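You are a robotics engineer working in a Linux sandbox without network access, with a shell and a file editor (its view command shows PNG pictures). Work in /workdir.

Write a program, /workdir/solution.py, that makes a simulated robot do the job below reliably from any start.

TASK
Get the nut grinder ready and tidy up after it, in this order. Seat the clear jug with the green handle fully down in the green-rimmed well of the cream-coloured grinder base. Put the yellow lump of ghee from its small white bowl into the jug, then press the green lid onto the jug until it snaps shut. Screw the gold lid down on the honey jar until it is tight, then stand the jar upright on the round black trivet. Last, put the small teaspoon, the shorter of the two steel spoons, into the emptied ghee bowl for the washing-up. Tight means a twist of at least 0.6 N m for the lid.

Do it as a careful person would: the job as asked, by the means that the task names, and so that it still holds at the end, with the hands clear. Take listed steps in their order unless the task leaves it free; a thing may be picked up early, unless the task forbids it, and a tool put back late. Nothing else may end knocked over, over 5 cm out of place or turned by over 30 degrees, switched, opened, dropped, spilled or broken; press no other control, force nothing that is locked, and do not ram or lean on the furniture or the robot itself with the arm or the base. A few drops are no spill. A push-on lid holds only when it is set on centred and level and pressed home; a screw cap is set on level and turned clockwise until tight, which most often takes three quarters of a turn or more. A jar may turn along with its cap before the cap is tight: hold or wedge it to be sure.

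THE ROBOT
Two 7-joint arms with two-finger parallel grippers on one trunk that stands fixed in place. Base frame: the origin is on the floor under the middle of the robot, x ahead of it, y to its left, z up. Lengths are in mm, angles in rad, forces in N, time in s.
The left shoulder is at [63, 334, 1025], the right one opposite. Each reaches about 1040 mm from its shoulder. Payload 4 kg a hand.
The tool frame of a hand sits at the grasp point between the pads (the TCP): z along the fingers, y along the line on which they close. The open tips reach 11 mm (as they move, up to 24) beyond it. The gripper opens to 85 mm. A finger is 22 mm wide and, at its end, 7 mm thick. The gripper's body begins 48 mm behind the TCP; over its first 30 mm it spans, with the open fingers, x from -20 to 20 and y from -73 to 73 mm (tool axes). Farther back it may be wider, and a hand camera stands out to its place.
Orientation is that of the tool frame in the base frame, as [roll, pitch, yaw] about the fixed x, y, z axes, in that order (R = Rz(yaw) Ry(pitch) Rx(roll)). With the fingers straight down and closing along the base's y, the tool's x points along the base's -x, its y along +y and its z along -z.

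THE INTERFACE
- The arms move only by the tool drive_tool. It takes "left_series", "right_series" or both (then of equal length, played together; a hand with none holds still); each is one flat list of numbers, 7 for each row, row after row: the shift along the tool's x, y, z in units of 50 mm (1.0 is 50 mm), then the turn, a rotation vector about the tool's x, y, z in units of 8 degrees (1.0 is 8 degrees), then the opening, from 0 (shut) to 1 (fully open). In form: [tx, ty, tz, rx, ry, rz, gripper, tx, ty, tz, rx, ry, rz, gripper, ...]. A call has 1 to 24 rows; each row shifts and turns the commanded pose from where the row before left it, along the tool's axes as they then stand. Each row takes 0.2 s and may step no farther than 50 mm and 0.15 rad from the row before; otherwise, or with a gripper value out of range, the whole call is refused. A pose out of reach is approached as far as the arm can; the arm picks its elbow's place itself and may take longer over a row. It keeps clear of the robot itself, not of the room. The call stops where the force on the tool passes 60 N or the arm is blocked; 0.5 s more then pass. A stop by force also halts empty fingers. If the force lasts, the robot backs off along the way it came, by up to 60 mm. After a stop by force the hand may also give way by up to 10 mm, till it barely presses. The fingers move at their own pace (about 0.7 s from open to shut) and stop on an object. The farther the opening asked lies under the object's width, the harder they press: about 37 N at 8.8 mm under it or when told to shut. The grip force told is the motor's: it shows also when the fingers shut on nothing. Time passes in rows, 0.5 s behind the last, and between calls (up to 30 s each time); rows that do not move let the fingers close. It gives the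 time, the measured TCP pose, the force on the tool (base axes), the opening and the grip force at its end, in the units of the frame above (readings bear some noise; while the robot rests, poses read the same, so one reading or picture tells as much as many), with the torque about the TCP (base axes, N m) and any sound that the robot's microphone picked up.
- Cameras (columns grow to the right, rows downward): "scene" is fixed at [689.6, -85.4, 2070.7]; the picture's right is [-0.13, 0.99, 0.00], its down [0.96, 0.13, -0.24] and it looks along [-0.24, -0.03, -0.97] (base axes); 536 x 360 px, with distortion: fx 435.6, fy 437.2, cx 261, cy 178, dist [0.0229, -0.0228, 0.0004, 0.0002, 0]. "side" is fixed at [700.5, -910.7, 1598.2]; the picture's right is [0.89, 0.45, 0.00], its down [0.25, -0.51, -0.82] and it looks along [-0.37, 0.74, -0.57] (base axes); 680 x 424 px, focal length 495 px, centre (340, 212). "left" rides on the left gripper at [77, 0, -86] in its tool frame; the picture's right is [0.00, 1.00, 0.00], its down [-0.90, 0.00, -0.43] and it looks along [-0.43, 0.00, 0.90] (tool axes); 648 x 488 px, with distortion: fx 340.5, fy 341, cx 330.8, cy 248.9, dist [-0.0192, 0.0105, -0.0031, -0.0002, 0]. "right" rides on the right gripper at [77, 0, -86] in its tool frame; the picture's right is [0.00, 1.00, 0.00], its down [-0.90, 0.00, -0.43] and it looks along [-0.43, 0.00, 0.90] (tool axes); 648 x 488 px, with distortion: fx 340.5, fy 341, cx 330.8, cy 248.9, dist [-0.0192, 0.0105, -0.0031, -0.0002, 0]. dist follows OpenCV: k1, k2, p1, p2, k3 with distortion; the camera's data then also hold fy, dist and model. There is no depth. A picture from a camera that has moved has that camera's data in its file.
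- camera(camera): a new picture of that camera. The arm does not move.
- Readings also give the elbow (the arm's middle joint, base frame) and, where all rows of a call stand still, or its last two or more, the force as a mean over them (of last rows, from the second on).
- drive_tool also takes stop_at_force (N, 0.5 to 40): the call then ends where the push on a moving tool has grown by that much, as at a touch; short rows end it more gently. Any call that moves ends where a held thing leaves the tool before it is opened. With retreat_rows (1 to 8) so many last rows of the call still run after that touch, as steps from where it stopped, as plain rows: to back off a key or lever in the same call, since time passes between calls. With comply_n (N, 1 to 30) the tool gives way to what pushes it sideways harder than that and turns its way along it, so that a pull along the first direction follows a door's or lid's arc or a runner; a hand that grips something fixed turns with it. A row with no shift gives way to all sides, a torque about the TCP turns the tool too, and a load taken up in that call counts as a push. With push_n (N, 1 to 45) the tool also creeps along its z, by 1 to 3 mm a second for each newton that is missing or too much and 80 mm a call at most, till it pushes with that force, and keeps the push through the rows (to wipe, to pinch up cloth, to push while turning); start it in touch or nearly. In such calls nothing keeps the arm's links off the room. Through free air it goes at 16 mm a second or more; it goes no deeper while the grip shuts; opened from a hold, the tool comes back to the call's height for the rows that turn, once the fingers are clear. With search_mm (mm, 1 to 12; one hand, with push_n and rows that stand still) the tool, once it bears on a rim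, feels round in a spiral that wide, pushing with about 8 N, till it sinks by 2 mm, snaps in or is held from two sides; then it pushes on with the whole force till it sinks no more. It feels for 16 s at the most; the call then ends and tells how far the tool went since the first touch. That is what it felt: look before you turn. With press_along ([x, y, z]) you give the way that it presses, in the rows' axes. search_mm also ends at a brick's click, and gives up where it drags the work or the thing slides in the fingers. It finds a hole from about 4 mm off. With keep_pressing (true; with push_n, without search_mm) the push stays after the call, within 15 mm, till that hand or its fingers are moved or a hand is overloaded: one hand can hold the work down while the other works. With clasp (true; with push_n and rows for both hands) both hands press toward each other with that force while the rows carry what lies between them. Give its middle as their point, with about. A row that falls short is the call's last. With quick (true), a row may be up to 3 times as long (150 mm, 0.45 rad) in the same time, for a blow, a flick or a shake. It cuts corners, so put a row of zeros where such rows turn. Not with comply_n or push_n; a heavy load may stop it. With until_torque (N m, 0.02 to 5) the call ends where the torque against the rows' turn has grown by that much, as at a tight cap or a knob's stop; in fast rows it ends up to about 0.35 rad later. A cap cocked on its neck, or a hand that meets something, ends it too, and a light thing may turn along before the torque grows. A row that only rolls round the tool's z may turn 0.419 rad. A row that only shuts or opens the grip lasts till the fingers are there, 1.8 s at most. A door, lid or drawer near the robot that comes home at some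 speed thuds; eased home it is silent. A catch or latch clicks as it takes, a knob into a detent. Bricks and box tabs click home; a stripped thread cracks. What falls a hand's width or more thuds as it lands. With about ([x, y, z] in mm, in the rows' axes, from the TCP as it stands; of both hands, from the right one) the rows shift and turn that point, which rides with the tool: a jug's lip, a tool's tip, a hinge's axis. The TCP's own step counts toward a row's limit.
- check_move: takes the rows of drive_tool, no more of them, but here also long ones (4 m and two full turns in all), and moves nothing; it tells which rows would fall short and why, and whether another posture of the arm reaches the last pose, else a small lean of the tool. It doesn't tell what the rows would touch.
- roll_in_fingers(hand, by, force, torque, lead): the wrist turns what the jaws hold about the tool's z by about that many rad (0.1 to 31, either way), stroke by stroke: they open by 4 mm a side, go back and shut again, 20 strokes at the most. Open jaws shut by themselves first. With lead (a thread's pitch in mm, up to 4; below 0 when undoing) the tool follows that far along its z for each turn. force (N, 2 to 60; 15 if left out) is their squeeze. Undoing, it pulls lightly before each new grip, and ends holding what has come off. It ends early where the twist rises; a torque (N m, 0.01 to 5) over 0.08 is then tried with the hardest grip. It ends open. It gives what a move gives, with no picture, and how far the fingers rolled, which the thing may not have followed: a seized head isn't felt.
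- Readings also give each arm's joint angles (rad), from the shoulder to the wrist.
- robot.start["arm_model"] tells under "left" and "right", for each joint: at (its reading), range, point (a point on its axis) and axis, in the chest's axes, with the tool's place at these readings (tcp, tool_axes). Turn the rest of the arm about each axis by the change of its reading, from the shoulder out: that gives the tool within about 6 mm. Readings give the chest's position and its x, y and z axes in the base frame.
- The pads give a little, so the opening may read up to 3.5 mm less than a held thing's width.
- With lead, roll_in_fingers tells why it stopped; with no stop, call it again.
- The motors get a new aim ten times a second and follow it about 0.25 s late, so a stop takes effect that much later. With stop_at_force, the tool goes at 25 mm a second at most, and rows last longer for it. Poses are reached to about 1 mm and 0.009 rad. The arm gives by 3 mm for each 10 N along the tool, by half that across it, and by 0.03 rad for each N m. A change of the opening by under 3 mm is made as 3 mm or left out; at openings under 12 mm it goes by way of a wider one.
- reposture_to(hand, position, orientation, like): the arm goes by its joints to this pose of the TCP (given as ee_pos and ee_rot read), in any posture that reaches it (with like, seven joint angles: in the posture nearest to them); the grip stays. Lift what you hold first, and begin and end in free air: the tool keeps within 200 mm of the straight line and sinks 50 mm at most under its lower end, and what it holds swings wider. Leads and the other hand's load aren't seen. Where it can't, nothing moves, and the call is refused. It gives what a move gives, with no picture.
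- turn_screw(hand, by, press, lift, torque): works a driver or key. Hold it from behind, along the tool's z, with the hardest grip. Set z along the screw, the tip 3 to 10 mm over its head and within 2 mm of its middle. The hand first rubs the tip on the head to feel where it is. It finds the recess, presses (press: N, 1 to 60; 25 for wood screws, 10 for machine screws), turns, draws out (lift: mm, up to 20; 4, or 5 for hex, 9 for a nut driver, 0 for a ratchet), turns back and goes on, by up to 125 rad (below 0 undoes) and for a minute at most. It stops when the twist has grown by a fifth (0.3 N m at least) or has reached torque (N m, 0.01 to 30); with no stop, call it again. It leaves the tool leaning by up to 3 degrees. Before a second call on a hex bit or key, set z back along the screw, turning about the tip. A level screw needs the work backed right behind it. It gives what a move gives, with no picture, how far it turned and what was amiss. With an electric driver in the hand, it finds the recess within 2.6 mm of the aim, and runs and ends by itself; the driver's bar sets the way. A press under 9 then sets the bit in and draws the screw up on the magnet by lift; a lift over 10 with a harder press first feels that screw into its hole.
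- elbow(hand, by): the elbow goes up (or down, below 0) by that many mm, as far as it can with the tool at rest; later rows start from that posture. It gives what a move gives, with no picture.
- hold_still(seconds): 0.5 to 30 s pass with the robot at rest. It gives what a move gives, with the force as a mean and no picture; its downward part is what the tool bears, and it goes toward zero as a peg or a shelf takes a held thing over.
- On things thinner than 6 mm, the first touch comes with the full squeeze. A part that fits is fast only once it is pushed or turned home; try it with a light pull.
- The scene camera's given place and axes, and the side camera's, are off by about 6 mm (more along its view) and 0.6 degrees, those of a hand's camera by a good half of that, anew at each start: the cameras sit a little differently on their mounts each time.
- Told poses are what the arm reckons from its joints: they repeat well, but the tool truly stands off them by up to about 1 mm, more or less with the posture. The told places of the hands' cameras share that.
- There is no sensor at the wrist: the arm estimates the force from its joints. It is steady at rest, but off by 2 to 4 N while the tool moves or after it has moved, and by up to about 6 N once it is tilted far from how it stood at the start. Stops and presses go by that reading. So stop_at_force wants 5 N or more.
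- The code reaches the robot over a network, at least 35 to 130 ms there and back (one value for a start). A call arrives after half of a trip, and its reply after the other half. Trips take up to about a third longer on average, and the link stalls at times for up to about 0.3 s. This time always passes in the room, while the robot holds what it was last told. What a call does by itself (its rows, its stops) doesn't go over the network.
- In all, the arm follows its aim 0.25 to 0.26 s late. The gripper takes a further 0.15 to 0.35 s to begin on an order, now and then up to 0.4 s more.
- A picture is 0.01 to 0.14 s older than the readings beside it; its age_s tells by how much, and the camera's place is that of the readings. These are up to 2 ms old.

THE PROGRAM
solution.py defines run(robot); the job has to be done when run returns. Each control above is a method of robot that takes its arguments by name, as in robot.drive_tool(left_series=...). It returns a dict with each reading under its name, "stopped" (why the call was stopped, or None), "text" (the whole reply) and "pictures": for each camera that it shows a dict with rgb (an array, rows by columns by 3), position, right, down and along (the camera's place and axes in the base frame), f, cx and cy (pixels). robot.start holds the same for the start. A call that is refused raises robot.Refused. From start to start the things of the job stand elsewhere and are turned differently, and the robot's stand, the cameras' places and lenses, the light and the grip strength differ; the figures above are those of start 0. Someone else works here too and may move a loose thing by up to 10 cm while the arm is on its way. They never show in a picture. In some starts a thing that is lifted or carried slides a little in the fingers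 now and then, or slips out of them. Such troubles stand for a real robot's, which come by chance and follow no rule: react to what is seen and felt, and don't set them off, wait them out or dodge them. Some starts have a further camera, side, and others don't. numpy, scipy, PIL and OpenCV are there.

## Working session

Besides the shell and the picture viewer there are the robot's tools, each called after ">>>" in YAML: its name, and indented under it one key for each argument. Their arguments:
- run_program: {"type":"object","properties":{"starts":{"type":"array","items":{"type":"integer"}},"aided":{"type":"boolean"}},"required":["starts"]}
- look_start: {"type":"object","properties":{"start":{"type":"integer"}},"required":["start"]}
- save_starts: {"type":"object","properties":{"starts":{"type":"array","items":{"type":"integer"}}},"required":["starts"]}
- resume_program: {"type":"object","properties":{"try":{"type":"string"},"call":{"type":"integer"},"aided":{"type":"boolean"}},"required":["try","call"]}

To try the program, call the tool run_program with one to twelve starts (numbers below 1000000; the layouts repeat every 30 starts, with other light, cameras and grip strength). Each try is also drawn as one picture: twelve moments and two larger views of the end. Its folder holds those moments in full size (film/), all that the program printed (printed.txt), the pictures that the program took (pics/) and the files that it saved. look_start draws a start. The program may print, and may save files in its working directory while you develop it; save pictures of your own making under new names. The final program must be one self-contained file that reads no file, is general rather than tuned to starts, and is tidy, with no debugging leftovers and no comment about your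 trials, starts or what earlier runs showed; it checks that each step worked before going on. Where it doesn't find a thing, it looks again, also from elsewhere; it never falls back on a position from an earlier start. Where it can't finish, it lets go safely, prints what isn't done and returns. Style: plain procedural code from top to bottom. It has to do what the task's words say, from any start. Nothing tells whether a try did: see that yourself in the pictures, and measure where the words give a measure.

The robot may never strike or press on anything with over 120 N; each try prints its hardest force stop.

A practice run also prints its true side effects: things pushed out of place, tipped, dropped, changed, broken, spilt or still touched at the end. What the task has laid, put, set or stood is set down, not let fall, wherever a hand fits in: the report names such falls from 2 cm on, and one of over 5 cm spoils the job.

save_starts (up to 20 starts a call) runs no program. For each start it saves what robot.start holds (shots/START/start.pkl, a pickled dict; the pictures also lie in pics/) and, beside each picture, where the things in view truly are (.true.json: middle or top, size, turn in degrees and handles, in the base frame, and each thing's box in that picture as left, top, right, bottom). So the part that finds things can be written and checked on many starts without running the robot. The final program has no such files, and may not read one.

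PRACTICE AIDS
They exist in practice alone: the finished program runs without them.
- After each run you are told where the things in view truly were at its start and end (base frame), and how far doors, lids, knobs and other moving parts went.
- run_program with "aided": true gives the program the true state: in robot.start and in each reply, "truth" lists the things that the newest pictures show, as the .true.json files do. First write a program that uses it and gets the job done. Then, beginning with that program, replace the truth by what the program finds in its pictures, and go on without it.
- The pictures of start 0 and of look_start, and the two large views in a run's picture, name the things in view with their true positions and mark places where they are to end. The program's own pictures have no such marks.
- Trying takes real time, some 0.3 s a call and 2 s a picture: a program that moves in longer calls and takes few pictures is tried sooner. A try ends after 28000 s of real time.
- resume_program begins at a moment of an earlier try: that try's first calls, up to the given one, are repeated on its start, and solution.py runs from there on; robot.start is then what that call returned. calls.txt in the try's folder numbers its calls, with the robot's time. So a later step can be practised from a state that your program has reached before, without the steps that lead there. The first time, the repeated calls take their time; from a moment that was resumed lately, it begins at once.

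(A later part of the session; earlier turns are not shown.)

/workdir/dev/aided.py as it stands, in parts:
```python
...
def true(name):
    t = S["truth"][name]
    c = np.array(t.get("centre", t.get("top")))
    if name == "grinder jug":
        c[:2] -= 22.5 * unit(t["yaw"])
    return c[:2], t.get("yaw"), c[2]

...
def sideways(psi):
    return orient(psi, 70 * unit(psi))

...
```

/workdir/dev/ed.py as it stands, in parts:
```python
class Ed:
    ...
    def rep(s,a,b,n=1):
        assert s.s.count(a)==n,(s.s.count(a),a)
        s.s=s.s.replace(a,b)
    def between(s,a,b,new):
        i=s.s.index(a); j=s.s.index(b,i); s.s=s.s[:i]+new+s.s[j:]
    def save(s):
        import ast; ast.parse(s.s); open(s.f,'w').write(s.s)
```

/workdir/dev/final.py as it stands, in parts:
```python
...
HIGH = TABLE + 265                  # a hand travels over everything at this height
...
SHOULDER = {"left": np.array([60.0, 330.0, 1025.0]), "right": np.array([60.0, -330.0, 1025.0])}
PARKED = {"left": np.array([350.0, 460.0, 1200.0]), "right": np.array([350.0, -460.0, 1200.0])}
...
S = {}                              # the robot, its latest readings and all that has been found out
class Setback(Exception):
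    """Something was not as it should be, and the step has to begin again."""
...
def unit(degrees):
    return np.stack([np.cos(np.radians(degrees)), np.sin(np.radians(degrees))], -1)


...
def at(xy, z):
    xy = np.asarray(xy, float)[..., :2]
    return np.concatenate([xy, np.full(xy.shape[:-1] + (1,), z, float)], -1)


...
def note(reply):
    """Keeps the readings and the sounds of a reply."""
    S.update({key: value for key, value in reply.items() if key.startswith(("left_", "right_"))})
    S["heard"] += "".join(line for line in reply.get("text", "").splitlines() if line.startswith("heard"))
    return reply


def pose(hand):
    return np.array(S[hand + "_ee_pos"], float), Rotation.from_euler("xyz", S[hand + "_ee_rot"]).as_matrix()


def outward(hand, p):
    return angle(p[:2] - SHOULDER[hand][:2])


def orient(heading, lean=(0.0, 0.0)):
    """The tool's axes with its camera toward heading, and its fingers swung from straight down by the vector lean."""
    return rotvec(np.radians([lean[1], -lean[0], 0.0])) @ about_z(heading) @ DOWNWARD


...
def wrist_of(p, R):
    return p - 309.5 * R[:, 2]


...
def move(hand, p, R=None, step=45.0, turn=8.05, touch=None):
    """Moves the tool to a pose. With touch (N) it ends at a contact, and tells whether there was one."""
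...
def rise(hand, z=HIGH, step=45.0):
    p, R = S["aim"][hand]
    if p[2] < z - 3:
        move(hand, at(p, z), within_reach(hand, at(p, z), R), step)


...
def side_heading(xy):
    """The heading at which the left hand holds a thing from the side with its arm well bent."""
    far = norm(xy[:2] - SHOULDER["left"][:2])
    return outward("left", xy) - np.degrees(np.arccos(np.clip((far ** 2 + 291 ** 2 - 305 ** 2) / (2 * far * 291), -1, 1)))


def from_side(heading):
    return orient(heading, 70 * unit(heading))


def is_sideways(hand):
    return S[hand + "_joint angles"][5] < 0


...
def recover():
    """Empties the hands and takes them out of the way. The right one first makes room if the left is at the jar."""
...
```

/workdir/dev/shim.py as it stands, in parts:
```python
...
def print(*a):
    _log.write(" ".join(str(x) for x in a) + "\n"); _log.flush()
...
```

```bash
cd /workdir && sed -n 830,1200p dev/final.py
```

```text
        grip(hand, opening)
    S["taken"].pop(hand, None)


def recover():
    """Empties the hands and takes them out of the way. The right one first makes room if the left is at the jar."""
    actions = [(withdraw, "right"), (park, "right")] if is_sideways("left") else []
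    for action, hand in actions + [(action, hand) for hand in SHOULDER for action in (put_back, withdraw, park)]:
        try:
            action(hand)
        except (Setback, S["robot"].Refused) as trouble:
            print(f"While clearing the {hand} hand: {trouble}")


# ------------------------------------------------------------------------------------------------------ the steps

def note_seated(jug):
    S["tall"]["jug"] = (jug["xy"], 68, 212)
    S["tall"]["handle"] = (jug["xy"] + 84 * unit(jug["turn"]), 18, 175)


def seat_jug():
    """Pinches the jug's wall and lowers it into the well, with its handle toward the robot."""
    if "well" not in S["place"]:
        locate("right", "well")
    jug = locate("right", "jug")
    if jug["foot"] == IN_WELL and norm(jug["xy"] - S["place"]["well"]) < 6:
        note_seated(jug)
        return True
    if jug["foot"] == 0:
        locate("right", "well")
    well = S["place"]["well"]
    S["tall"]["grinder"] = (well, 78, 90)
    options = []
    for spot in jug["turn"] + np.arange(60, 301, 15):
        p = at(jug["xy"] + 60 * unit(spot), TABLE + jug["foot"] + 98)
        for heading in (spot + 90, spot - 90):
            for swing in np.array([165, 180, 195]) - jug["turn"]:
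                before, after = wrap(heading - outward("right", p)), wrap(heading + swing - outward("right", well))
                cost = max(abs(before), abs(after)) + 0.2 * abs(before - after)
                options.append((cost, p, orient(heading, -3 * unit(spot)), swing))
    p, R, swing = best_grasp(options, 32)
    reach_down("right", jug, p, R, 32, slack=2)
    carry = TABLE + 218
    grasp = take("right", jug, (1.5, 6), carry)
    rise("right", min(p[2] + 25, carry), step=10)
    rise("right", carry, step=20)
    R = about_z(swing) @ R
    move("right", at(well - (R @ grasp[0])[:2], carry), R, step=25, turn=6)
    lower_into("right", held_jug, grasp, well, IN_WELL, rim=14, hop=3, touch=7)
    release("right", 25)
    withdraw("right")
    S["place"]["jug"] = well
    return False


def carry_ghee(p, R, step, touch=None):
    """Moves with the ghee, closing the fingers further whenever it yields to them."""
    while True:
        try:
            return move("left", p, R, step, touch=touch)
        except Slipped:
            grip("left", max(S["opening"]["left"] - 4, 20))
            if S["left_finger_force"] < 1:
                raise


def add_ghee():
    """Takes the ghee with a light grip, and lets it go as deep in the jug as the hand fits."""
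    jug = locate("left", "jug")
    if area_of(jug["view"], "yellow", jug["xy"], 58, IN_WELL + 30) > 250:
        return True
    ghee = locate("left", "ghee")
    in_bowl = best_fit([ghee["view"]], "bowl", ghee["xy"], 35)["score"] > 0.9
    opening = 58 if in_bowl else 72
    p = at(ghee["xy"], TABLE + 30)
    reach_down("left", ghee, p, upright_grasp("left", p, opening), opening, slack=45)
    S["place"].setdefault("bowl", ghee["xy"])
    remember_grasp("left", TABLE + 240)
    p, R = S["aim"]["left"]
    for width in np.arange(opening - 3.5, 25, -3.3):
        grip("left", width)
        if 49 < width < 56:
            p = p - 2 * UP
            try:
                move("left", p, R)
            except Slipped:
                pass
        if width < 46 and S["left_finger_force"] > 2.8:
            break
    else:
        raise Setback("the fingers missed the ghee")
    carry_ghee(p + 45 * UP, R, 10)
    carry_ghee(at(p, TABLE + 240), within_reach("left", at(p, TABLE + 240), R), 25)
    out = outward("left", jug["xy"])
    p = at(jug["xy"], TABLE + 240)
    carry_ghee(p, within_reach("left", p, orient(out, 12 * unit(out))), 25)
    confirm("left", jug)
    p = at(p, TABLE + 188)
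    R = within_reach("left", p, orient(out))
    carry_ghee(p, R, 15)
    carry_ghee(p - 25 * UP, R, 5, touch=5)
    release("left", 55)
    grip("left", 35)
    rise("left", step=20)
    return False


def close_jug():
    """Sets the green lid on the jug, level and centred, and presses until it snaps."""
    lid = locate("right", "green lid")
    on_jug = lid["foot"] >= ON_JUG and norm(lid["xy"] - S["place"]["jug"]) < 3
    if on_jug and "snap" in S["heard"]:
        return True
    if lid["foot"] == 0:
        note_seated(locate("right", "jug"))
    jug = S["place"]["jug"]
    # With the fingertips down on the lid, its round knob cannot roll between the pads.
    p = at(lid["xy"], TABLE + lid["foot"] + 29)
    R = upright_grasp("right", p, 44)
    reach_down("right", lid, p, R, 44, slack=14)
    carry = TABLE + 245
    grasp = take("right", lid, (28, 37), carry)
    S["heard"] = ""
    if not (on_jug and lid["foot"] == ON_JUG):
        rise("right", min(p[2] + 30, carry), step=10)
        R = about_z(outward("right", jug) - outward("right", p)) @ R
        rise("right", carry, step=25)
        move("right", at(jug - (R @ grasp[0])[:2], carry), R, step=25)
        lower_into("right", held_green_lid, grasp, jug, ON_JUG + 1, rim=8, hop=1.2, touch=10)
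    del S["taken"]["right"]
    S["place"]["green lid"] = jug
    for _ in range(18):
        if "snap" in S["heard"] or S["right_force"][2] > 36:
            break
        shift("right", -2 * UP)
    move("right", at(S["aim"]["right"][0], pose("right")[0][2]))
    release("right", 50)
    withdraw("right")
    return False


def reach_for_jar(name):
    """Brings the open left hand round the jar from the side, while the right camera watches its honey or its lid."""
    xy = locate("right", name)["xy"]
    park("right")
    S["opening"]["left"] = 85
    take_posture("left", from_side(side_heading(PARKED["left"])), sideways=True)
    R = from_side(side_heading(xy))
    move("left", at(xy, HIGH - 25) - 80 * R[:, 2], R, step=25)
    jar = follow("right", name)
    if jar is None or norm(jar["xy"] - xy) > 5:
        raise Setback("the jar is no longer where it was")
    p = at(jar["xy"], TABLE + 47 + (ON_TRIVET if jar["foot"] > ON_JAR else 0))
    for gap, lift in ((80, 90), (80, 0), (40, 0), (0, 0)):
        if move("left", p - gap * R[:, 2] + lift * UP, step=5, touch=9):
            raise Setback("something bars the way to the jar")
        confirm("right", jar)
    return jar


def take_jar(name):
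    for _ in range(4):
        try:
            jar = reach_for_jar(name)
        except Setback as trouble:
            print(f"Setback while reaching for the jar: {trouble}")
            park("right")
            withdraw("left")
        else:
            take("left", jar, (64, 72), JAR_CARRY)
            return jar
    raise Setback("the jar cannot be taken")


def carry_jar(xy):
    """Lifts the jar a little and takes it over a place."""
    p, R = S["aim"]["left"]
    move("left", at(p, JAR_CARRY), step=8)
    move("left", at(xy, JAR_CARRY), from_side(min(heading_and_lean(R)[0], side_heading(xy))), step=18, turn=4)


def set_jar_down(foot):
    p = at(S["aim"]["left"][0], TABLE + foot + 47)
    if not move("left", p - 18 * UP, step=2, touch=6) or pose("left")[0][2] > p[2] + 16:
        raise Setback("the jar does not come to stand where it should")


def let_jar_go():
    release("left", 85)
    withdraw("left")
    park("left")


def twist():
    """The twist between the two hands, in N m."""
    return (S["right_moment"][2] - S["left_moment"][2]) / 2


def turn_lid(xy, start, end, most):
    """Turns the gold lid in strokes from heading start to end, by most degrees or until tight. Tells whether tight."""
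    way = np.sign(start - end)
    slack = twist()
    tight = False
    while most > 0 and not tight:
        heading, p = start, at(xy, TABLE + 102)
        move("right", p + 2 * UP, orient(heading))
        grip("right", 0)
        if not 55 < S["right_grip_width"] < 62 or S["left_grip_width"] < 64:
            grip("right", 68)
            raise Setback("the fingers missed the gold lid")
        move("right", p)
        while way * (heading - end) > 0.5 and most > 0 and not tight:
            by = min(abs(heading - end), 8 if twist() - slack < 0.3 else 2)
            heading, most, p = heading - way * by, most - by, p - way * by / 100 * UP
            move("right", p, orient(heading))
            S["screwed"] = max(S["screwed"] + way * by, 0)
            tight = way > 0 and twist() - slack > TIGHT
        grip("right", 68)
    return tight


def close_jar():
    """Sets the gold lid on the jar and screws it tight, with the left hand holding the jar."""
    trivet = locate("left", "trivet")["xy"]
    lid = locate("right", "gold lid")
    capped = lid["foot"] >= ON_JAR
    if not capped:
        S["tall"]["jar"] = (locate("right", "honey")["xy"], 37, 100)
        p = at(lid["xy"], TABLE + lid["foot"] + 21)
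        R = upright_grasp("right", p, 76)
        reach_down("right", lid, p, R, 76, slack=3)
        grasp = take("right", lid, (55, 62))
        shift("right", 25 * UP, step=10)
    jar = take_jar("gold lid" if capped else "honey")

    # Both hands need room, away from the grinder and within the right arm's reach.
    well = S["place"]["well"]
    if norm(jar["xy"] - well) < 225 or norm(jar["xy"] - SHOULDER["right"][:2]) > 630 or jar["foot"] > ON_JAR:
        spot = well + 235 * unit(angle(trivet - well))
        carry_jar(spot)
        move("left", at(spot, JAR_CARRY), from_side(side_heading(spot)), turn=4)
        set_jar_down(0)
        jar = {**jar, "xy": spot, "foot": min(jar["foot"], ON_JAR)}
    jar = refine([look("right", jar["xy"])], jar, 14)
    if jar["score"] < THINGS[jar["name"]]["close"][0]:
        raise Setback("the jar is not in the left hand")
    xy = S["place"]["honey"] = jar["xy"]

    facing = heading_and_lean(S["aim"]["left"][1])[0]
    start, end = facing + 35, max(facing - 35, outward("right", xy) - 168)
    middle = orient((start + end) / 2)
    if capped:
        S["opening"]["right"] = 68
    p = at(xy - [0, 30], HIGH)
    move("right", p, within_reach("right", p, middle), step=25)
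    move("right", at(xy, TABLE + 150), orient(start), step=25)
    if not capped:
        lower_into("right", held_gold_lid, grasp, xy, ON_JAR + 2, rim=6.5, hop=1.8, touch=5)
        S["screwed"], S["place"]["gold lid"] = 0, xy
        release("right", 68)
        confirm("right", {**jar, "name": "gold lid", "foot": ON_JAR + 2})
    tight = turn_lid(xy, start, end, 720)
    cocked = tight and S["screwed"] < 120
    if cocked:
        turn_lid(xy, end, start, S["screwed"] + 45)
    move("right", at(xy, TABLE + 145), middle, step=15)
    if cocked or not tight:
        raise Setback("the gold lid did not take its thread")
    park("right")
    let_jar_go()
    return True


def stand_jar():
    """Stands the jar in the middle of the trivet."""
    lid = locate("left", "gold lid")
    trivet = locate("left", "trivet")["xy"]
    if lid["foot"] == ON_JAR + ON_TRIVET and norm(lid["xy"] - trivet) < 35:
        S["tall"]["jar"] = (lid["xy"], 37, 120)
        return True
    if lid["foot"] < ON_JAR:
        raise Setback("the gold lid is off the jar")
    take_jar("gold lid")
    park("right")
    carry_jar(trivet)
    trivet = watch("right", "trivet", outward("right", trivet))
    park("right")
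    carry_jar(trivet)
    set_jar_down(ON_TRIVET)
    S["place"]["gold lid"] = trivet
    let_jar_go()
    return False


def over_bowl(bowl, tip):
    """The pose at which the held teaspoon's tip is at the bottom of the bowl, with its handle raised."""
    out = outward("right", bowl)
    for lean in range(35, 70):
        R = orient(out, lean * unit(out))
        p = at(bowl - 6 * unit(out), TABLE + 12) - R @ tip
        if reaches("right", p + 20 * UP, R):
            break
    return p, R


def clear_spoon():
    """Takes the teaspoon by its neck and lays it in the bowl, head first."""
    bowl = locate("left", "bowl")
    if area_of(bowl["view"], "streaked", bowl["xy"], 45, 25) > 150:
        return True
    spoon = locate("right", "teaspoon")
    along = unit(spoon["turn"])
    neck = at(spoon["xy"] + 5 * along, TABLE + 2.5)
    options = []
    for lean in [np.zeros(2), *12 * unit(np.arange(0, 360, 45)), *24 * unit(np.arange(0, 360, 45))]:
        R = within_reach("right", neck + 80 * UP, orient(spoon["turn"] + 180, lean))
        options.append((3 * norm(lean), neck - 23 * R[:, 2], R))
    reach_down("right", spoon, *best_grasp(options, 28), 28, slack=8)
    foot, axes = take("right", spoon, (1.5, 14))
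    tip = foot + axes @ at(57 * along, 9.5)
    shift("right", 30 * UP, step=10)
    p, R = over_bowl(bowl["xy"], tip)
    before = at(p[:2] - 80 * unit(outward("right", p)), HIGH)
    travel("right", before, within_reach("right", before, R), step=30)
    move("right", p + 70 * UP, within_reach("right", p + 70 * UP, R), step=20)
    p, R = over_bowl(watch("left", "bowl", -60), tip)
    move("right", p + 70 * UP, within_reach("right", p + 70 * UP, R), step=20)
    move("right", p + 20 * UP, R, step=10)
    if not move("right", p - 25 * UP, step=2, touch=5):
        raise Setback("the teaspoon did not meet the bowl")
    release("right", 25)
    withdraw("right")
    return False


STEPS = [(seat_jug, "seat the jug in the grinder's well"),
         (add_ghee, "put the ghee into the jug"),
         (close_jug, "press the green lid onto the jug"),
         (close_jar, "screw the gold lid tight on the honey jar"),
         (stand_jar, "stand the jar on the trivet"),
         (clear_spoon, "put the teaspoon into the ghee bowl")]


def run(robot):
    S.clear()
    S.update(robot=robot, heard="", seat={}, place={}, tall={}, taken={}, barred=[], screwed=0)
    note(robot.start)
    S["aim"] = {hand: pose(hand) for hand in SHOULDER}
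    S["opening"] = {hand: 85 for hand in SHOULDER}
    for number, (step, task) in enumerate(STEPS):
        for _ in range(8):
            try:
                if len(S["seat"]) < 2:
                    survey()
                if step():
                    break
            except (Setback, robot.Refused) as trouble:
                print(f"Setback while trying to {task}: {trouble}")
                recover()
        else:
            recover()
            print("Not done: " + "; ".join(task for _, task in STEPS[number:]))
            return
    recover()
    print("All done.")
```

```bash
cd /workdir && cat dev/shim.py dev/dbg.sh dev/ed.py sm.sh dev/x1.py; ls runs | tail -8
```

```text
# ---- development shim
import pickle
_log = open("log.txt", "w")
def print(*a):
    _log.write(" ".join(str(x) for x in a) + "\n"); _log.flush()
np.set_printoptions(suppress=True, precision=1, linewidth=200)
T = {}; D = {"n": 0, "t": 0}
TN = {'well':'grinder well','green lid':'grinder lid','gold lid':'lid','trivet':'trivet','jar':'honey jar','honey':'honey jar','jug':'grinder jug','bowl':'ghee bowl','ghee':'ghee lump','teaspoon':'teaspoon'}
def _tru(name):
    t = T.get(TN[name])
    if not t: return np.full(3, np.nan)
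    c = np.array(t.get("centre", t.get("top")), float)
    if name == "jug": c[:2] -= 21.6 * unit(t["yaw"])
    return c
_note = note
def note(r):
    for t in r.get("truth") or []: T[t["name"]] = t
    D["t"] = r.get("time"); D["r"] = r
    return _note(r)
_drive = drive
def drive(hand, rows, **o):
    r = _drive(hand, rows, **o)
    extra = [l[:110] for l in r["text"].split("\n") if not l.startswith(("left_", "right_", "time", "chest", "left joints", "right joints", "truth", "head"))]
    print(f"{r['time']} {hand[0]} n{len(rows)} {r[hand+'_ee_pos']} F{r[hand+'_force']} w{r[hand+'_grip_width']} f{r[hand+'_finger_force']} tw{twist():.2f} J{np.round(r[hand+'_joint angles'],1).tolist()} {extra or ''}")
    return r
_take_view = take_view
def take_view(hand):
    import sys
    v = _take_view(hand)
    f = sys._getframe(1); names = []
    while f and len(names) < 5: names.append(f.f_code.co_name); f = f.f_back
    tag = next((n for n in names if n in ("survey", "follow", "confirm", "watch")), names[0] if names[0] not in ("view_from",) else "look")
    pic = dict(D["r"]["pictures"][hand]); pic.update(pose=pose(hand), hand=hand, width=S[hand + "_grip_width"], truth=dict(T), seat=S["seat"].get(hand))
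    D["n"] += 1
    pickle.dump(pic, open(f"{D['n']:03d}_{tag}.pkl", "wb"))
    return v
def _show(kind, f):
    print(f"  FIT {kind} #{D['n']} {f['name']} {f['xy']} foot {f['foot']} turn {f['turn']:.0f} score {f['score']:.2f} err {f['xy'] - _tru(f['name'])[:2]}")
_best_fit, _refine = best_fit, refine
def best_fit(views, *a):
    D["in"] = True; f = _best_fit(views, *a); D["in"] = False
    _show("survey" if len(views) > 1 else "look", f); return f
def refine(*a):
    f = _refine(*a)
    if not D.get("in"): _show("close", f)
    return f
def _held(fn, name):
    def g(view, foot, axes):
        f, a = fn(view, foot, axes)
        p, R = view["tool"]; t = T.get(TN[name]) or {"size": [0, 0, 0], "tilt": None}
        print(f"  HELD {name} slid {f - foot} turned {np.degrees(turn_between(axes, a))} err {p + R @ (f + a[:, 2] * t['size'][2] / 2) - _tru(name)} tilt {t['tilt']}")
        return f, a
    return g
held_jug, held_green_lid, held_gold_lid = _held(held_jug, "jug"), _held(held_green_lid, "green lid"), _held(held_gold_lid, "gold lid")
_area_of = area_of
def area_of(*a):
    x = _area_of(*a); print(f"  AREA {a[1]} {x:.0f}"); return x
_take_posture = take_posture
def take_posture(hand, *a, **k):
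    _take_posture(hand, *a, **k); print("  POSTURE", hand, S[hand + "_joint angles"])
def _step(fn):
    def g():
        print("=====", fn.__name__); return fn()
    return g
STEPS = [(_step(f), t) for f, t in STEPS]
cat /workdir/dev/final.py /workdir/dev/shim.py > /workdir/solution.py
class Ed:
    def __init__(s,f='/workdir/dev/final.py'): s.f=f; s.s=open(f).read()
    def rep(s,a,b,n=1):
        assert s.s.count(a)==n,(s.s.count(a),a)
        s.s=s.s.replace(a,b)
    def between(s,a,b,new):
        i=s.s.index(a); j=s.s.index(b,i); s.s=s.s[:i]+new+s.s[j:]
    def save(s):
        import ast; ast.parse(s.s); open(s.f,'w').write(s.s)
# short summary of a run log
for d in "$@"; do echo "#### $d"; grep -E "=====|Setback|While|HELD|AREA|Not done|All done|heard|left the tool|Traceback" $d/log.txt | cut -c1-190; done

def run(robot):
    S.clear()
    S.update(robot=robot, heard="", seat={}, place={}, tall={}, taken={}, barred=[], screwed=0)
    note(robot.start)
    S["aim"] = {hand: pose(hand) for hand in SHOULDER}
    S["opening"] = {hand: 0 for hand in SHOULDER}
    R = orient(heading_and_lean(pose("right")[1])[0])
    c = np.array([449.9, 43.7])
    res = []
    for k, (r, a, n) in enumerate([(1.5, 0, 5), (1.5, 90, 5), (1.5, 180, 5), (1.5, 270, 5), (2.5, 45, 5), (2.5, 135, 5), (2.5, 225, 5), (2.5, 315, 5), (2, 20, 8), (2, 110, 8), (2, 200, 8), (2, 290, 8)]):
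        d = r * unit(a)
        move("right", at(c + d, 1023), R, step=10)
        move("right", at(c + d, 1023), R, step=10)
        move("right", at(c + d, 1000), step=2, touch=5)
        q0 = pose("right")[0]; t0 = D["t"]
        rep = drive("right", [[0] * 7], push_n=n, search_mm=4)
        S["aim"]["right"] = pose("right")
        q = pose("right")[0]; F = S["right_force"]
        take_view("right")
        txt = [l for l in rep["text"].split("\n") if not l.startswith(("left_", "right_", "time", "chest", "truth"))]
        res.append(f"RES {r} {a} {n} {q0} {q} {rep['time']-t0:.1f}s F {F} {T['lid']['centre']} {T['lid']['tilt']} {T['honey jar']['centre']} {T['honey jar']['tilt']} {txt}")
        move("right", at(q, 1023), R, step=5)
    print("\n".join(res))
021_start105
022_start1
022_start10
022_start105
022_start117
023_start1
024_start1
025_start1
```

```bash
cd /workdir && ls shots | head -40 | tr '\n' ' '; python3 - <<'E'
import json,glob,numpy as np
for s in range(30):
    fs=sorted(glob.glob(f'shots/{s}/**/*scene*.true.json',recursive=True)) or sorted(glob.glob(f'shots/{s+30}/**/*scene*.true.json',recursive=True))
    if not fs: print(s,'none'); continue
    d=json.load(open(fs[0]))
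    if isinstance(d,dict): d=d.get('things',d)
    T={t['name']:t for t in d}
    f=lambda n:(np.round(T[n].get('centre',T[n].get('top'))[:2]).astype(int).tolist() if n in T else None)
    print(s,*[f"{n}:{f(n)}" for n in ['honey jar','lid','trivet','grinder well','grinder jug','grinder lid','ghee bowl','teaspoon']])
E
```

```text
0 1 10 11 12 13 14 15 16 17 18 19 2 20 21 22 23 24 25 26 27 28 29 3 4 5 6 7 8 9 0 honey jar:[486, -28] lid:[460, 110] trivet:[400, 341] grinder well:[480, -190] grinder jug:[570, -378] grinder lid:[620, -70] ghee bowl:[585, 285] teaspoon:[630, -230]
1 honey jar:[496, 27] lid:[460, 110] trivet:[417, 288] grinder well:[480, -190] grinder jug:[570, -378] grinder lid:[620, -70] ghee bowl:[585, 285] teaspoon:[630, -230]
2 honey jar:[295, 128] lid:[410, 210] trivet:[328, 392] grinder well:[430, -90] grinder jug:[520, -278] grinder lid:[570, 30] ghee bowl:[535, 385] teaspoon:[580, -130]
3 honey jar:[327, 194] lid:[410, 210] trivet:[365, 360] grinder well:[430, -90] grinder jug:[491, -292] grinder lid:[570, 30] ghee bowl:[535, 385] teaspoon:[580, -130]
4 honey jar:[434, 63] lid:[510, 160] trivet:[465, 366] grinder well:[530, -140] grinder jug:[620, -328] grinder lid:None ghee bowl:[635, 335] teaspoon:[680, -180]
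5 honey jar:[315, 29] lid:[410, 160] trivet:[375, 373] grinder well:[430, -140] grinder jug:[478, -329] grinder lid:None ghee bowl:[535, 335] teaspoon:[580, -180]
6 honey jar:[433, 23] lid:[410, 160] trivet:[352, 317] grinder well:[430, -140] grinder jug:[520, -328] grinder lid:None ghee bowl:[535, 335] teaspoon:[580, -180]
7 honey jar:[295, 140] lid:[410, 160] trivet:[340, 335] grinder well:[430, -140] grinder jug:[520, -328] grinder lid:[570, -20] ghee bowl:[535, 335] teaspoon:[580, -180]
8 honey jar:[305, -7] lid:[410, 160] trivet:[330, 432] grinder well:[430, -140] grinder jug:[520, -328] grinder lid:[570, -20] ghee bowl:[535, 335] teaspoon:[580, -180]
9 honey jar:[394, 4] lid:[410, 160] trivet:[345, 358] grinder well:[430, -140] grinder jug:[520, -328] grinder lid:[570, -20] ghee bowl:[535, 335] teaspoon:[580, -180]
10 honey jar:[291, 32] lid:[410, 160] trivet:[328, 361] grinder well:[430, -140] grinder jug:[520, -328] grinder lid:[570, -20] ghee bowl:[535, 335] teaspoon:[424, -307]
11 honey jar:[400, 96] lid:[460, 210] trivet:[402, 410] grinder well:[480, -90] grinder jug:[570, -278] grinder lid:[620, 30] ghee bowl:[585, 385] teaspoon:[630, -130]
12 honey jar:[340, 152] lid:[460, 160] trivet:[415, 310] grinder well:[480, -140] grinder jug:[570, -328] grinder lid:[620, -20] ghee bowl:[585, 335] teaspoon:[630, -180]
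13 honey jar:[463, 92] lid:[460, 210] trivet:[416, 415] grinder well:[480, -90] grinder jug:[570, -278] grinder lid:[620, 30] ghee bowl:[585, 385] teaspoon:[630, -130]
14 honey jar:[315, 249] lid:[410, 210] trivet:[338, 416] grinder well:[430, -90] grinder jug:[520, -278] grinder lid:[570, 30] ghee bowl:[535, 385] teaspoon:[580, -130]
15 honey jar:[301, 163] lid:[410, 160] trivet:[359, 340] grinder well:[430, -140] grinder jug:[520, -328] grinder lid:[570, -20] ghee bowl:[535, 335] teaspoon:[580, -180]
16 honey jar:[295, 65] lid:[410, 160] trivet:[338, 318] grinder well:[430, -140] grinder jug:[520, -328] grinder lid:None ghee bowl:[535, 335] teaspoon:[580, -180]
17 honey jar:[424, 48] lid:[410, 160] trivet:[341, 319] grinder well:[430, -140] grinder jug:[520, -328] grinder lid:[570, -20] ghee bowl:[535, 335] teaspoon:[580, -180]
18 honey jar:[308, 125] lid:[410, 160] trivet:[374, 353] grinder well:[430, -140] grinder jug:[520, -328] grinder lid:None ghee bowl:[535, 335] teaspoon:[580, -180]
19 honey jar:[385, 102] lid:[460, 210] trivet:[381, 515] grinder well:[480, -90] grinder jug:[570, -278] grinder lid:[620, 30] ghee bowl:[585, 385] teaspoon:[630, -130]
20 honey jar:[441, -29] lid:[410, 110] trivet:[379, 347] grinder well:[430, -190] grinder jug:[500, -413] grinder lid:None ghee bowl:[535, 285] teaspoon:[580, -230]
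21 honey jar:[314, 265] lid:[410, 210] trivet:[328, 434] grinder well:[430, -90] grinder jug:[520, -278] grinder lid:[570, 30] ghee bowl:[535, 385] teaspoon:[580, -130]
22 honey jar:[302, 120] lid:[410, 160] trivet:[352, 330] grinder well:[430, -140] grinder jug:[522, -351] grinder lid:[570, -20] ghee bowl:[535, 335] teaspoon:[580, -180]
23 honey jar:[354, 78] lid:[460, 160] trivet:[382, 304] grinder well:[480, -140] grinder jug:[570, -328] grinder lid:[620, -20] ghee bowl:[585, 335] teaspoon:[630, -180]
24 honey jar:[422, 6] lid:[410, 160] trivet:[353, 327] grinder well:[430, -140] grinder jug:[520, -328] grinder lid:[570, -20] ghee bowl:[535, 335] teaspoon:[580, -180]
25 honey jar:[349, 21] lid:[410, 110] trivet:[330, 424] grinder well:[430, -190] grinder jug:[520, -378] grinder lid:None ghee bowl:[535, 285] teaspoon:[580, -230]
26 honey jar:[310, -6] lid:[410, 110] trivet:[362, 290] grinder well:[430, -190] grinder jug:[520, -378] grinder lid:[570, -70] ghee bowl:[535, 285] teaspoon:[580, -230]
27 honey jar:[298, 223] lid:[410, 160] trivet:[353, 397] grinder well:[430, -140] grinder jug:[520, -328] grinder lid:[570, -20] ghee bowl:[535, 335] teaspoon:[580, -180]
28 honey jar:[317, -2] lid:[410, 160] trivet:[324, 448] grinder well:[430, -140] grinder jug:[520, -328] grinder lid:[570, -20] ghee bowl:[535, 335] teaspoon:[580, -180]
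29 honey jar:[446, -53] lid:[410, 110] trivet:[354, 247] grinder well:[430, -190] grinder jug:[486, -398] grinder lid:[570, -70] ghee bowl:[535, 285] teaspoon:[580, -230]
```

```bash
cd /workdir/dev && cp final.py final_v2.py && cat > ed2.py <<'E'
from ed import Ed
e=Ed()
e.between('def take_posture(', '# -------------------------------------------------------------------------------------------------------- looking', '''def pointing_out():
    """The pose of the left hand through which its wrist changes between working downward and sideways."""
    R = orient(25, 100 * unit(25))
    return SHOULDER["left"] + at(300 * unit(25), 200) + 309.5 * R[:, 2], R


def take_posture(hand, p, R, elbow, wrist):
    """Goes to a pose by the arm's joints, with the elbow up, and with it and the wrist bent by about so many rad."""
    out = np.radians(outward(hand, wrist_of(p, R)))
    like = [float(out if hand == "right" else -out), 0, 0, elbow, 0, wrist, 0]
    note(S["robot"].reposture_to(hand=hand, position=p.tolist(), like=like,
                                 orientation=Rotation.from_matrix(R).as_euler("xyz").tolist()))
    S["aim"][hand] = (p, R)
    if norm(pose(hand)[0] - p) > 3:
        S["aim"][hand] = pose(hand)
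        raise Setback(f"the {hand} arm did not get into its posture")


def park(hand):
    """Takes the hand out to its side, and leaves the arm in its plain posture."""
    p = PARKED[hand]
    R = orient(outward(hand, p))
    rise(hand)
    if is_sideways(hand):
        move(hand, *pointing_out())
    elif norm(S["aim"][hand][0] - p) > 5:
        move(hand, p, R)
    if is_sideways(hand) or abs(S[hand + "_joint angles"][2]) > 0.6:
        take_posture(hand, p, R, 1.3, 1.7)


''')
e.rep('''take_posture("left", from_side(side_heading(PARKED["left"])), sideways=True)''','''park("left")
    take_posture("left", *pointing_out(), 2.1, -0.75)''')
e.save()
E
python3 ed2.py && cat > x2.py <<'E'

def run(robot):
    S.clear()
    S.update(robot=robot, heard="", seat={}, place={}, tall={}, taken={}, barred=[], screwed=0)
    note(robot.start)
    S["aim"] = {hand: pose(hand) for hand in SHOULDER}
    S["opening"] = {hand: 85 for hand in SHOULDER}
    park("right"); park("left")
    for xy in [(486,-28),(295,128),(434,63),(305,-7),(315,265),(400,341),(330,432),(381,515),(446,-53),(354,247),(560,60),(240,100)]:
        xy=np.array(xy,float)
        print("RES ---", xy)
        try:
            take_posture("left", *pointing_out(), 2.1, -0.75)
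            R = from_side(side_heading(xy))
            move("left", at(xy, HIGH - 25) - 80 * R[:, 2], R, step=25)
            print("RES stage", S["left_joint angles"], S["left_elbow"], D["t"])
            move("left", at(xy, HIGH - 25) , R, step=25)
            print("RES over", S["left_joint angles"], S["left_elbow"], D["t"])
            park("left")
            print("RES parked", S["left_joint angles"], D["t"])
        except (Setback, robot.Refused) as t:
            print("RES trouble", t, S["left_joint angles"])
            recover()
E
cat final.py shim.py x2.py > ../solution.py
```

```text
(no output)
```

>>> run_program:
  starts: [0]
  aided: true

```text
start 0: the program ran to its end; ended at 12 s after 15 calls; force stops 0; side effects: none; picture: runs/026_start0/film.png
truly, at the start (base frame, mm): grinder jug middle [570.0, -378.0, 955.0], turned 90.0 degrees; grinder well top [480.0, -190.0, 973.0], turned 90.0 degrees; ghee lump middle [584.0, 285.0, 919.0]; honey jar middle [486.0, -28.0, 948.0], turned 128.0 degrees; trivet middle [400.0, 341.0, 909.0], turned -114.0 degrees; teaspoon middle [630.0, -230.0, 907.0], turned 90.0 degrees; ghee bowl middle [585.0, 285.0, 925.0], turned 90.0 degrees; lid middle [460.0, 110.0, 907.0], turned 90.0 degrees; nut grinder plug middle [387.0, -380.0, 978.0], turned 90.0 degrees; side plate middle [480.0, -600.0, 910.0], turned 90.0 degrees; pumpkin seed bowl middle [590.0, 169.0, 925.0], turned 90.0 degrees; nut grinder middle [493.0, -190.0, 944.0], turned 90.0 degrees; cashew bowl middle [646.0, 68.0, 925.0], turned 90.0 degrees; grinder lid middle [620.0, -70.0, 918.0], turned 90.0 degrees; date middle [674.0, 179.0, 947.0], turned 87.0 degrees; date middle [674.0, 157.0, 936.0], turned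 113.0 degrees
truly, at the end (base frame, mm): grinder jug middle [570.0, -378.0, 955.0], turned 90.0 degrees; grinder well top [480.0, -190.0, 973.0], turned 90.0 degrees; ghee lump middle [584.0, 285.0, 919.0]; honey jar middle [486.0, -28.0, 948.0], turned 128.0 degrees; trivet middle [400.0, 341.0, 909.0], turned -114.0 degrees; teaspoon middle [630.0, -230.0, 907.0], turned 90.0 degrees; ghee bowl middle [585.0, 285.0, 925.0], turned 90.0 degrees; nut grinder plug middle [387.0, -380.0, 978.0], turned 90.0 degrees; nut grinder cord middle [422.0, -328.0, 910.0]; side plate middle [480.0, -600.0, 910.0], turned 90.0 degrees; grinder beater middle [570.0, -398.0, 916.0], turned to 0.0 degrees (shut 0.0, open 360.0); nut grinder middle [493.0, -190.0, 944.0], turned 90.0 degrees; wooden spatula middle [640.0, 495.0, 906.0], turned 178.0 degrees; pulse key middle [569.0, -190.0, 931.0], slid to -0.0 (shut 0.0, open 2.0)
truly, parts that move: grinder beater turns from 0 (shut) to 360 (open) degrees: 0 at the start, 0 to 0 on the way, 0 at the end; pulse key slides from 0 (shut) to 2 (open) mm: -0 at the start, -0 to -0 on the way, -0 at the end
```

```bash
cd /workdir && cut -c1-330 runs/026_start0/log.txt | head -30; cat runs/026_start0/calls.txt | head -20 | cut -c1-250
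```

```text
4.7 r n20 [350.2, -459.1, 1199.6] F[-1.7, 0.2, -1.2] w85.2 f0.1 tw-0.05 J[-0.3, 0.0, 0.2, 1.3, -0.0, 1.8, 0.0] 
11.1 l n26 [349.4, 460.0, 1200.8] F[-0.7, -1.0, 0.1] w85.2 f0.1 tw-0.08 J[0.1, 0.0, 0.5, 1.4, -0.0, 1.8, 0.0] 
RES --- [486. -28.]
RES trouble it found no way there; nothing moved [0.099, 0.014, 0.545, 1.351, -0.01, 1.784, 0.019]
RES --- [295. 128.]
RES trouble it found no way there; nothing moved [0.099, 0.014, 0.545, 1.351, -0.01, 1.784, 0.019]
RES --- [434.  63.]
RES trouble it found no way there; nothing moved [0.099, 0.014, 0.545, 1.351, -0.01, 1.784, 0.019]
RES --- [305.  -7.]
RES trouble it found no way there; nothing moved [0.099, 0.014, 0.545, 1.351, -0.01, 1.784, 0.019]
RES --- [315. 265.]
RES trouble it found no way there; nothing moved [0.099, 0.014, 0.545, 1.351, -0.01, 1.784, 0.019]
RES --- [400. 341.]
RES trouble it found no way there; nothing moved [0.099, 0.014, 0.545, 1.351, -0.01, 1.784, 0.019]
RES --- [330. 432.]
RES trouble it found no way there; nothing moved [0.099, 0.014, 0.545, 1.351, -0.01, 1.784, 0.019]
RES --- [381. 515.]
RES trouble it found no way there; nothing moved [0.099, 0.014, 0.545, 1.351, -0.01, 1.784, 0.019]
RES --- [446. -53.]
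RES trouble it found no way there; nothing moved [0.099, 0.014, 0.545, 1.351, -0.01, 1.784, 0.019]
RES --- [354. 247.]
RES trouble it found no way there; nothing moved [0.099, 0.014, 0.545, 1.351, -0.01, 1.784, 0.019]
RES --- [560.  60.]
RES trouble it found no way there; nothing moved [0.099, 0.014, 0.545, 1.351, -0.01, 1.784, 0.019]
RES --- [240. 100.]
RES trouble it found no way there; nothing moved [0.099, 0.014, 0.545, 1.351, -0.01, 1.784, 0.019]
1 4.7 s drive_tool
2 10.1 s drive_tool
3 11.1 s drive_tool
```

View /workdir/runs/026_start0/film.png

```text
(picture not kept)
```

```bash
cd /workdir && python3 - <<'E'
import pickle
d=pickle.load(open('shots/0/start.pkl','rb'))
import json
print(json.dumps(d['arm_model']['left']))
E
grep -h -B2 -A1 POSTURE runs/022_start1/log.txt runs/022_start10/log.txt | cut -c1-200; grep -h "no way" runs/02[12]*/log.txt
```

```text
{"at": [0.69988, 0.26023, -0.01536, 1.05697, 0.00349, 1.82439, 2.42688], "range": [[-3.05433, 3.05433], [-2.19911, 2.19911], [-3.05433, 3.05433], [0.03491, 2.53073], [-3.05433, 3.05433], [-2.04204, 2.04204], [-3.05433, 3.05433]], "point": [[60.0, 330.0, -128.4], [63.5, 334.1, 0.0], [109.0, 304.1, 203.3], [146.2, 264.4, 406.6], [294.5, 127.5, 458.9], [371.9, 60.3, 485.5], [371.7, 60.1, 318.1]], "axis": [[0.0, 0.0, -1.0], [0.6442, 0.7649, 0.0], [0.1968, -0.1657, 0.9663], [0.6554, 0.7553, -0.0039], [0.7318, -0.6337, 0.2509], [0.6548, 0.7558, -0.0005], [-0.0004, -0.0004, -1.0]], "slides": [false, false, false, false, false, false, false], "tcp": [371.7, 60.0, 176.0], "tool_axes": [[-1.0, -0.0009, 0.0004], [-0.0009, 1.0, -0.0004], [-0.0004, -0.0004, -1.0]]}
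  FIT look #41 honey [496.5  26.3] foot 0 turn 0 score 1.31 err [ 0.5 -0.7]
290.1 r n11 [349.8, -460.6, 1199.5] F[1.1, 1.0, 0.0] w59.6 f27.0 tw0.04 J[-0.4, 0.0, 0.0, 1.3, -0.0, 1.8, 0.0] 
  POSTURE left [-1.59, 0.061, -0.204, 1.972, 2.094, -1.775, -0.981]
308.2 l n16 [460.6, 92.9, 1167.6] F[-0.1, 1.6, -1.6] w85.1 f0.1 tw0.02 J[-1.0, 0.1, -0.9, 2.1, 1.7, -1.0, -1.1] 
--
417.1 l n5 [470.1, 76.4, 1164.8] F[-0.7, 2.4, 0.4] w85.1 f0.1 tw0.14 J[-1.1, 0.1, -1.2, 2.1, 1.7, -0.8, -1.1] 
419.7 l n9 [350.1, 460.6, 1198.7] F[0.0, 2.6, -0.2] w85.1 f0.0 tw0.15 J[-1.7, 0.1, -0.4, 2.0, 2.1, -1.8, -1.0] 
  POSTURE left [-0.353, 0.021, 0.075, 1.346, -0.002, 1.775, 0.003]
439.6 r n30 [459.8, 108.7, 1164.2] F[-0.6, -1.0, -2.0] w59.6 f27.8 tw0.03 J[0.8, 0.7, -0.2, 0.5, 0.2, 1.8, -1.4] 
--
  FIT look #69 honey [497.1  26. ] foot 0 turn 0 score 1.32 err [ 0.1 -1. ]
497.1 r n11 [350.2, -460.1, 1200.6] F[-0.8, 1.6, 0.4] w59.6 f28.0 tw0.01 J[-0.2, 0.0, 0.2, 1.3, -0.0, 1.8, 0.0] 
  POSTURE left [-1.552, 0.061, -0.166, 1.969, 2.096, -1.777, -0.979]
512.8 l n16 [461.4, 91.5, 1167.2] F[-0.6, 1.5, -0.8] w85.1 f0.0 tw0.08 J[-1.0, 0.0, -0.9, 2.1, 1.7, -1.0, -1.1] 
--
621.4 l n5 [433.1, 96.5, 1164.8] F[-0.6, -0.2, -2.2] w85.1 f0.0 tw0.05 J[-1.0, 0.1, -0.9, 2.1, 1.9, -1.2, -1.1] 
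624.4 l n11 [350.7, 460.4, 1198.9] F[-0.5, 1.6, 0.6] w85.1 f0.2 tw0.17 J[-1.5, 0.1, -0.1, 2.0, 2.1, -1.8, -1.0] 
  POSTURE left [-0.325, 0.019, 0.105, 1.347, -0.002, 1.773, 0.007]
===== stand_jar
--
  FIT look #80 gold lid [450.   41.8] foot 87 turn 0 score 1.35 err [-0.  -0.2]
652.0 r n11 [350.3, -459.3, 1199.7] F[0.9, -0.1, -0.6] w85.1 f0.0 tw-0.09 J[-0.1, 0.0, 0.3, 1.4, -0.0, 1.8, 0.0] 
  POSTURE left [-1.585, 0.058, -0.201, 1.967, 2.098, -1.773, -0.983]
667.4 l n15 [427.6, 112.6, 1167.4] F[-0.3, 0.1, -1.8] w85.1 f0.1 tw0.06 J[-1.0, 0.1, -0.8, 2.1, 1.9, -1.2, -1.1] 
--
715.2 l n5 [399.9, 342.5, 1165.3] F[-0.8, 1.4, -1.7] w85.1 f0.0 tw0.08 J[-1.3, 0.3, -0.6, 1.8, 2.2, -1.7, -1.0] 
718.0 l n11 [349.1, 460.0, 1200.0] F[-0.7, 0.2, -1.2] w85.1 f0.0 tw0.01 J[-1.6, 0.1, -0.3, 2.0, 2.1, -1.8, -1.0] 
  POSTURE left [-0.6, 0.028, -0.187, 1.337, 0.009, 1.775, -0.009]
===== stand_jar
--
  FIT look #37 honey [290.4  32.1] foot 0 turn 0 score 1.43 err [-0.6  0.1]
252.2 r n12 [351.0, -460.2, 1199.2] F[0.8, 0.6, -0.6] w59.5 f35.3 tw-0.01 J[0.0, 0.0, 0.4, 1.4, -0.0, 1.8, 0.0] 
  POSTURE left [-1.545, 0.059, -0.157, 1.97, 2.096, -1.777, -0.983]
268.7 l n19 [309.5, 104.9, 1167.1] F[1.6, 2.2, 0.9] w85.0 f0.0 tw0.12 J[-0.9, 0.2, -0.8, 2.0, 2.2, -1.6, -1.0] 
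--
386.9 r n3 [380.8, 89.7, 1163.5] F[1.0, 1.1, -0.9] w68.2 f0.0 tw0.17 J[1.0, 0.6, 0.2, 0.7, -0.1, 1.9, -2.3] 
391.1 r n13 [349.4, -459.7, 1197.9] F[0.7, 1.4, -1.1] w68.2 f0.1 tw0.16 J[0.2, 0.0, 0.6, 1.4, -0.0, 1.8, 0.0] 
  POSTURE right [-0.295, 0.021, 0.138, 1.346, -0.007, 1.777, 0.009]
394.9 l n1 [382.8, 90.0, 947.6] F[1.5, 0.9, 0.6] w84.7 f0.1 tw0.14 J[-0.7, 0.8, -0.8, 2.3, 1.8, -0.7, -0.3] 
--
401.3 l n14 [350.3, 460.8, 1200.1] F[2.2, 0.6, 2.2] w84.7 f0.2 tw0.16 J[-1.6, 0.1, -0.2, 2.0, 2.1, -1.8, -1.0] 
Setback while trying to screw the gold lid tight on the honey jar: it found no way there; nothing moved
  POSTURE left [-0.391, 0.021, 0.033, 1.344, 0.003, 1.773, 0.007]
===== close_jar
--
  FIT look #48 gold lid [381.9  89.3] foot 87 turn 0 score 1.46 err [-1.1  0.3]
427.7 r n12 [350.5, -459.1, 1201.1] F[0.5, 1.0, -0.6] w85.0 f0.0 tw-0.05 J[-0.3, 0.0, 0.2, 1.3, -0.0, 1.8, 0.0] 
  POSTURE left [-1.567, 0.054, -0.18, 1.969, 2.096, -1.773, -0.984]
442.4 l n14 [376.3, 163.8, 1167.1] F[3.1, 3.7, 0.3] w84.7 f0.0 tw0.23 J[-1.0, 0.2, -0.7, 2.0, 2.1, -1.5, -1.0] 
--
488.8 l n5 [377.6, 145.9, 1165.3] F[1.6, 1.8, 0.3] w84.7 f0.1 tw0.15 J[-1.0, 0.2, -0.7, 2.0, 2.1, -1.5, -1.0] 
492.2 l n14 [349.6, 460.2, 1199.3] F[2.3, 1.6, 2.1] w84.7 f0.0 tw0.12 J[-1.5, 0.1, -0.1, 2.0, 2.1, -1.8, -1.0] 
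  POSTURE left [-0.581, 0.028, -0.164, 1.337, 0.005, 1.775, 0.0]
===== stand_jar
--
  FIT look #57 gold lid [380.5  88.4] foot 87 turn 0 score 1.46 err [-1.5 -0.6]
519.3 r n13 [350.8, -459.9, 1199.6] F[-0.2, 1.4, 0.3] w84.7 f0.1 tw-0.02 J[-0.1, 0.0, 0.3, 1.4, -0.0, 1.8, 0.0] 
  POSTURE left [-1.426, 0.056, -0.033, 1.976, 2.093, -1.784, -0.972]
536.9 l n14 [375.7, 162.5, 1167.6] F[1.9, 3.4, 0.6] w84.7 f0.0 tw0.14 J[-0.9, 0.2, -0.6, 2.0, 2.1, -1.6, -1.0] 
--
583.4 l n4 [322.6, 417.5, 1165.4] F[1.4, 1.2, 1.6] w84.7 f0.2 tw0.13 J[-1.2, 0.4, -0.3, 1.6, 2.5, -2.0, -0.8] 
586.9 l n14 [348.8, 460.2, 1199.8] F[-0.4, 1.8, 1.8] w84.7 f0.0 tw0.14 J[-1.4, 0.1, -0.0, 2.0, 2.1, -1.8, -1.0] 
  POSTURE left [-0.529, 0.028, -0.11, 1.339, 0.005, 1.775, 0.002]
===== stand_jar
While clearing the left hand: it found no way there; nothing moved
Setback while trying to screw the gold lid tight on the honey jar: it found no way there; nothing moved
Setback while trying to screw the gold lid tight on the honey jar: it found no way there; nothing moved
Setback while trying to stand the jar on the trivet: it found no way there; nothing moved
While clearing the left hand: it found no way there; nothing moved
Setback while trying to stand the jar on the trivet: it found no way there; nothing moved
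While clearing the left hand: it found no way there; nothing moved
Setback while trying to stand the jar on the trivet: it found no way there; nothing moved
While clearing the left hand: it found no way there; nothing moved
Setback while trying to stand the jar on the trivet: it found no way there; nothing moved
While clearing the left hand: it found no way there; nothing moved
Setback while trying to stand the jar on the trivet: it found no way there; nothing moved
While clearing the left hand: it found no way there; nothing moved
Setback while trying to screw the gold lid tight on the honey jar: it found no way there; nothing moved
```

```bash
cd /workdir/dev && cat > fk.py <<'E'
import pickle, numpy as np
from scipy.spatial.transform import Rotation as Ro
d=pickle.load(open('/workdir/shots/0/start.pkl','rb'))
def fk(q,hand='left'):
    m=d['arm_model'][hand]
    P=np.array(m['point']);A=np.array(m['axis']);t=np.array(m['tcp']);R=np.array(m['tool_axes']).T
    P=P.copy();A=A.copy()
    for i in range(7):
        Q=Ro.from_rotvec(A[i]/np.linalg.norm(A[i])*(q[i]-m['at'][i])).as_matrix()
        c=P[i].copy()
        P[i+1:]=(P[i+1:]-c)@Q.T+c; A[i+1:]=A[i+1:]@Q.T; t=Q@(t-c)+c; R=Q@R
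    return t+[0,0,1025],R,P+[0,0,1025]
def path(q0,q1):
    q0,q1=np.array(q0,float),np.array(q1,float)
    T=np.array([fk(q0+s*(q1-q0))[0] for s in np.linspace(0,1,41)])
    a,b=T[0],T[-1]; L=b-a
    s=np.clip((T-a)@L/max(L@L,1e-9),0,1)
    dev=np.linalg.norm(T-a-s[:,None]*L,axis=1).max()
    return a.round(),b.round(),round(dev),round(min(a[2],b[2])-T[:,2].min())
if __name__=='__main__':
    print(path([0.099,0.014,0.545,1.351,-0.01,1.784,0.019],[-0.436,0,0,2.1,0,-0.75,0]))
    print(path([-0.353,0.021,0.075,1.346,-0.002,1.775,0.003],[-1.59,0.061,-0.204,1.972,2.094,-1.775,-0.981]))
    print(fk([-0.436,0,0,2.1,0,-0.75,0]))
    print(fk([-0.353,0.021,0.075,1.346,-0.002,1.775,0.003]))
E
python3 fk.py; python3 - <<'E'
import sys; sys.path.insert(0,'/workdir/dev')
from final import *
p,R=pointing_out(); print(p,R,Rotation.from_matrix(R).as_euler('xyz'))
E
```

```text
(array([ 349.,  460., 1201.]), array([ 580.,  571., 1355.]), 124, 28)
(array([ 350.,  460., 1200.]), array([ 350.,  460., 1201.]), 418, 5)
(array([ 580.27728236,  570.90601509, 1354.77493495]), array([[-1.98515599e-01,  4.22194788e-01,  8.84501978e-01],
       [-9.23320687e-02, -9.06505663e-01,  4.11974281e-01],
       [ 9.75739369e-01,  1.15346628e-04,  2.18937807e-01]]), array([[  60.        ,  330.        ,  896.6       ],
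       [  57.75635909,  334.90164008, 1025.        ],
       [  55.06473125,  340.66829194, 1235.38213058],
       [  57.76560911,  334.86302724, 1445.7385523 ],
       [ 223.52191496,  405.02900986, 1340.51796518],
       [ 306.44889598,  443.52439477, 1287.08219851],
       [ 454.59652374,  512.32005635, 1323.71930179]]))
(array([ 349.61426054,  459.64634439, 1199.7670525 ]), array([[ 9.11194850e-01,  4.11976636e-01, -2.15377260e-04],
       [ 4.11976624e-01, -9.11194850e-01, -5.44298624e-04],
       [-4.20848965e-04,  4.06871709e-04, -9.99999989e-01]]), array([[  60.        ,  330.        ,  896.6       ],
       [  58.17045204,  335.07077452, 1025.        ],
       [  60.1115834 ,  342.56769906, 1235.33584605],
       [  66.91108727,  338.26835141, 1445.63587542],
       [ 255.27242469,  417.08472768, 1487.79954937],
       [ 349.68489776,  459.97517926, 1509.26706181],
       [ 349.7144245 ,  459.7077162 , 1341.86703913]]))
[ 608.13313658  585.59867928 1278.74411099] [[-1.57378696e-01  4.22618262e-01  8.92538935e-01]
 [-7.33868910e-02 -9.06307787e-01  4.16197741e-01]
 [ 9.84807753e-01 -7.94255715e-17  1.73648178e-01]] [-6.66133815e-16 -1.39626340e+00 -2.70526034e+00]
```

```bash
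cd /workdir/dev && cat > x2.py <<'E'

def run(robot):
    S.clear()
    S.update(robot=robot, heard="", seat={}, place={}, tall={}, taken={}, barred=[], screwed=0)
    note(robot.start)
    S["aim"] = {hand: pose(hand) for hand in SHOULDER}
    S["opening"] = {hand: 85 for hand in SHOULDER}
    park("right"); park("left")
    def go(tag, p, R, e, w, n=3):
        for k in range(n):
            try:
                take_posture("left", p, R, e, w)
                print("RES ok", tag, k, S["left_joint angles"], D["t"]); return True
            except (Setback, robot.Refused) as t:
                pass
        print("RES refused", tag); return False
    P0 = PARKED["left"]; R0 = orient(outward("left", P0))
    for az, r, h, lean in [(0,300,200,100),(-20,300,200,100),(25,300,200,90),(25,250,300,90),(0,250,300,90),(25,250,250,80),(10,260,280,100),(25,300,200,100),(45,300,200,100)]:
        R = orient(az, lean * unit(az))
        p = SHOULDER["left"] + at(r * unit(az), h) + 309.5 * R[:, 2]
        if go(("in", az, r, h, lean, p), p, R, 2.1, -0.75):
            go("back", P0, R0, 1.3, 1.7, 6)
E
cat final.py shim.py x2.py > ../solution.py
```

```text
(no output)
```

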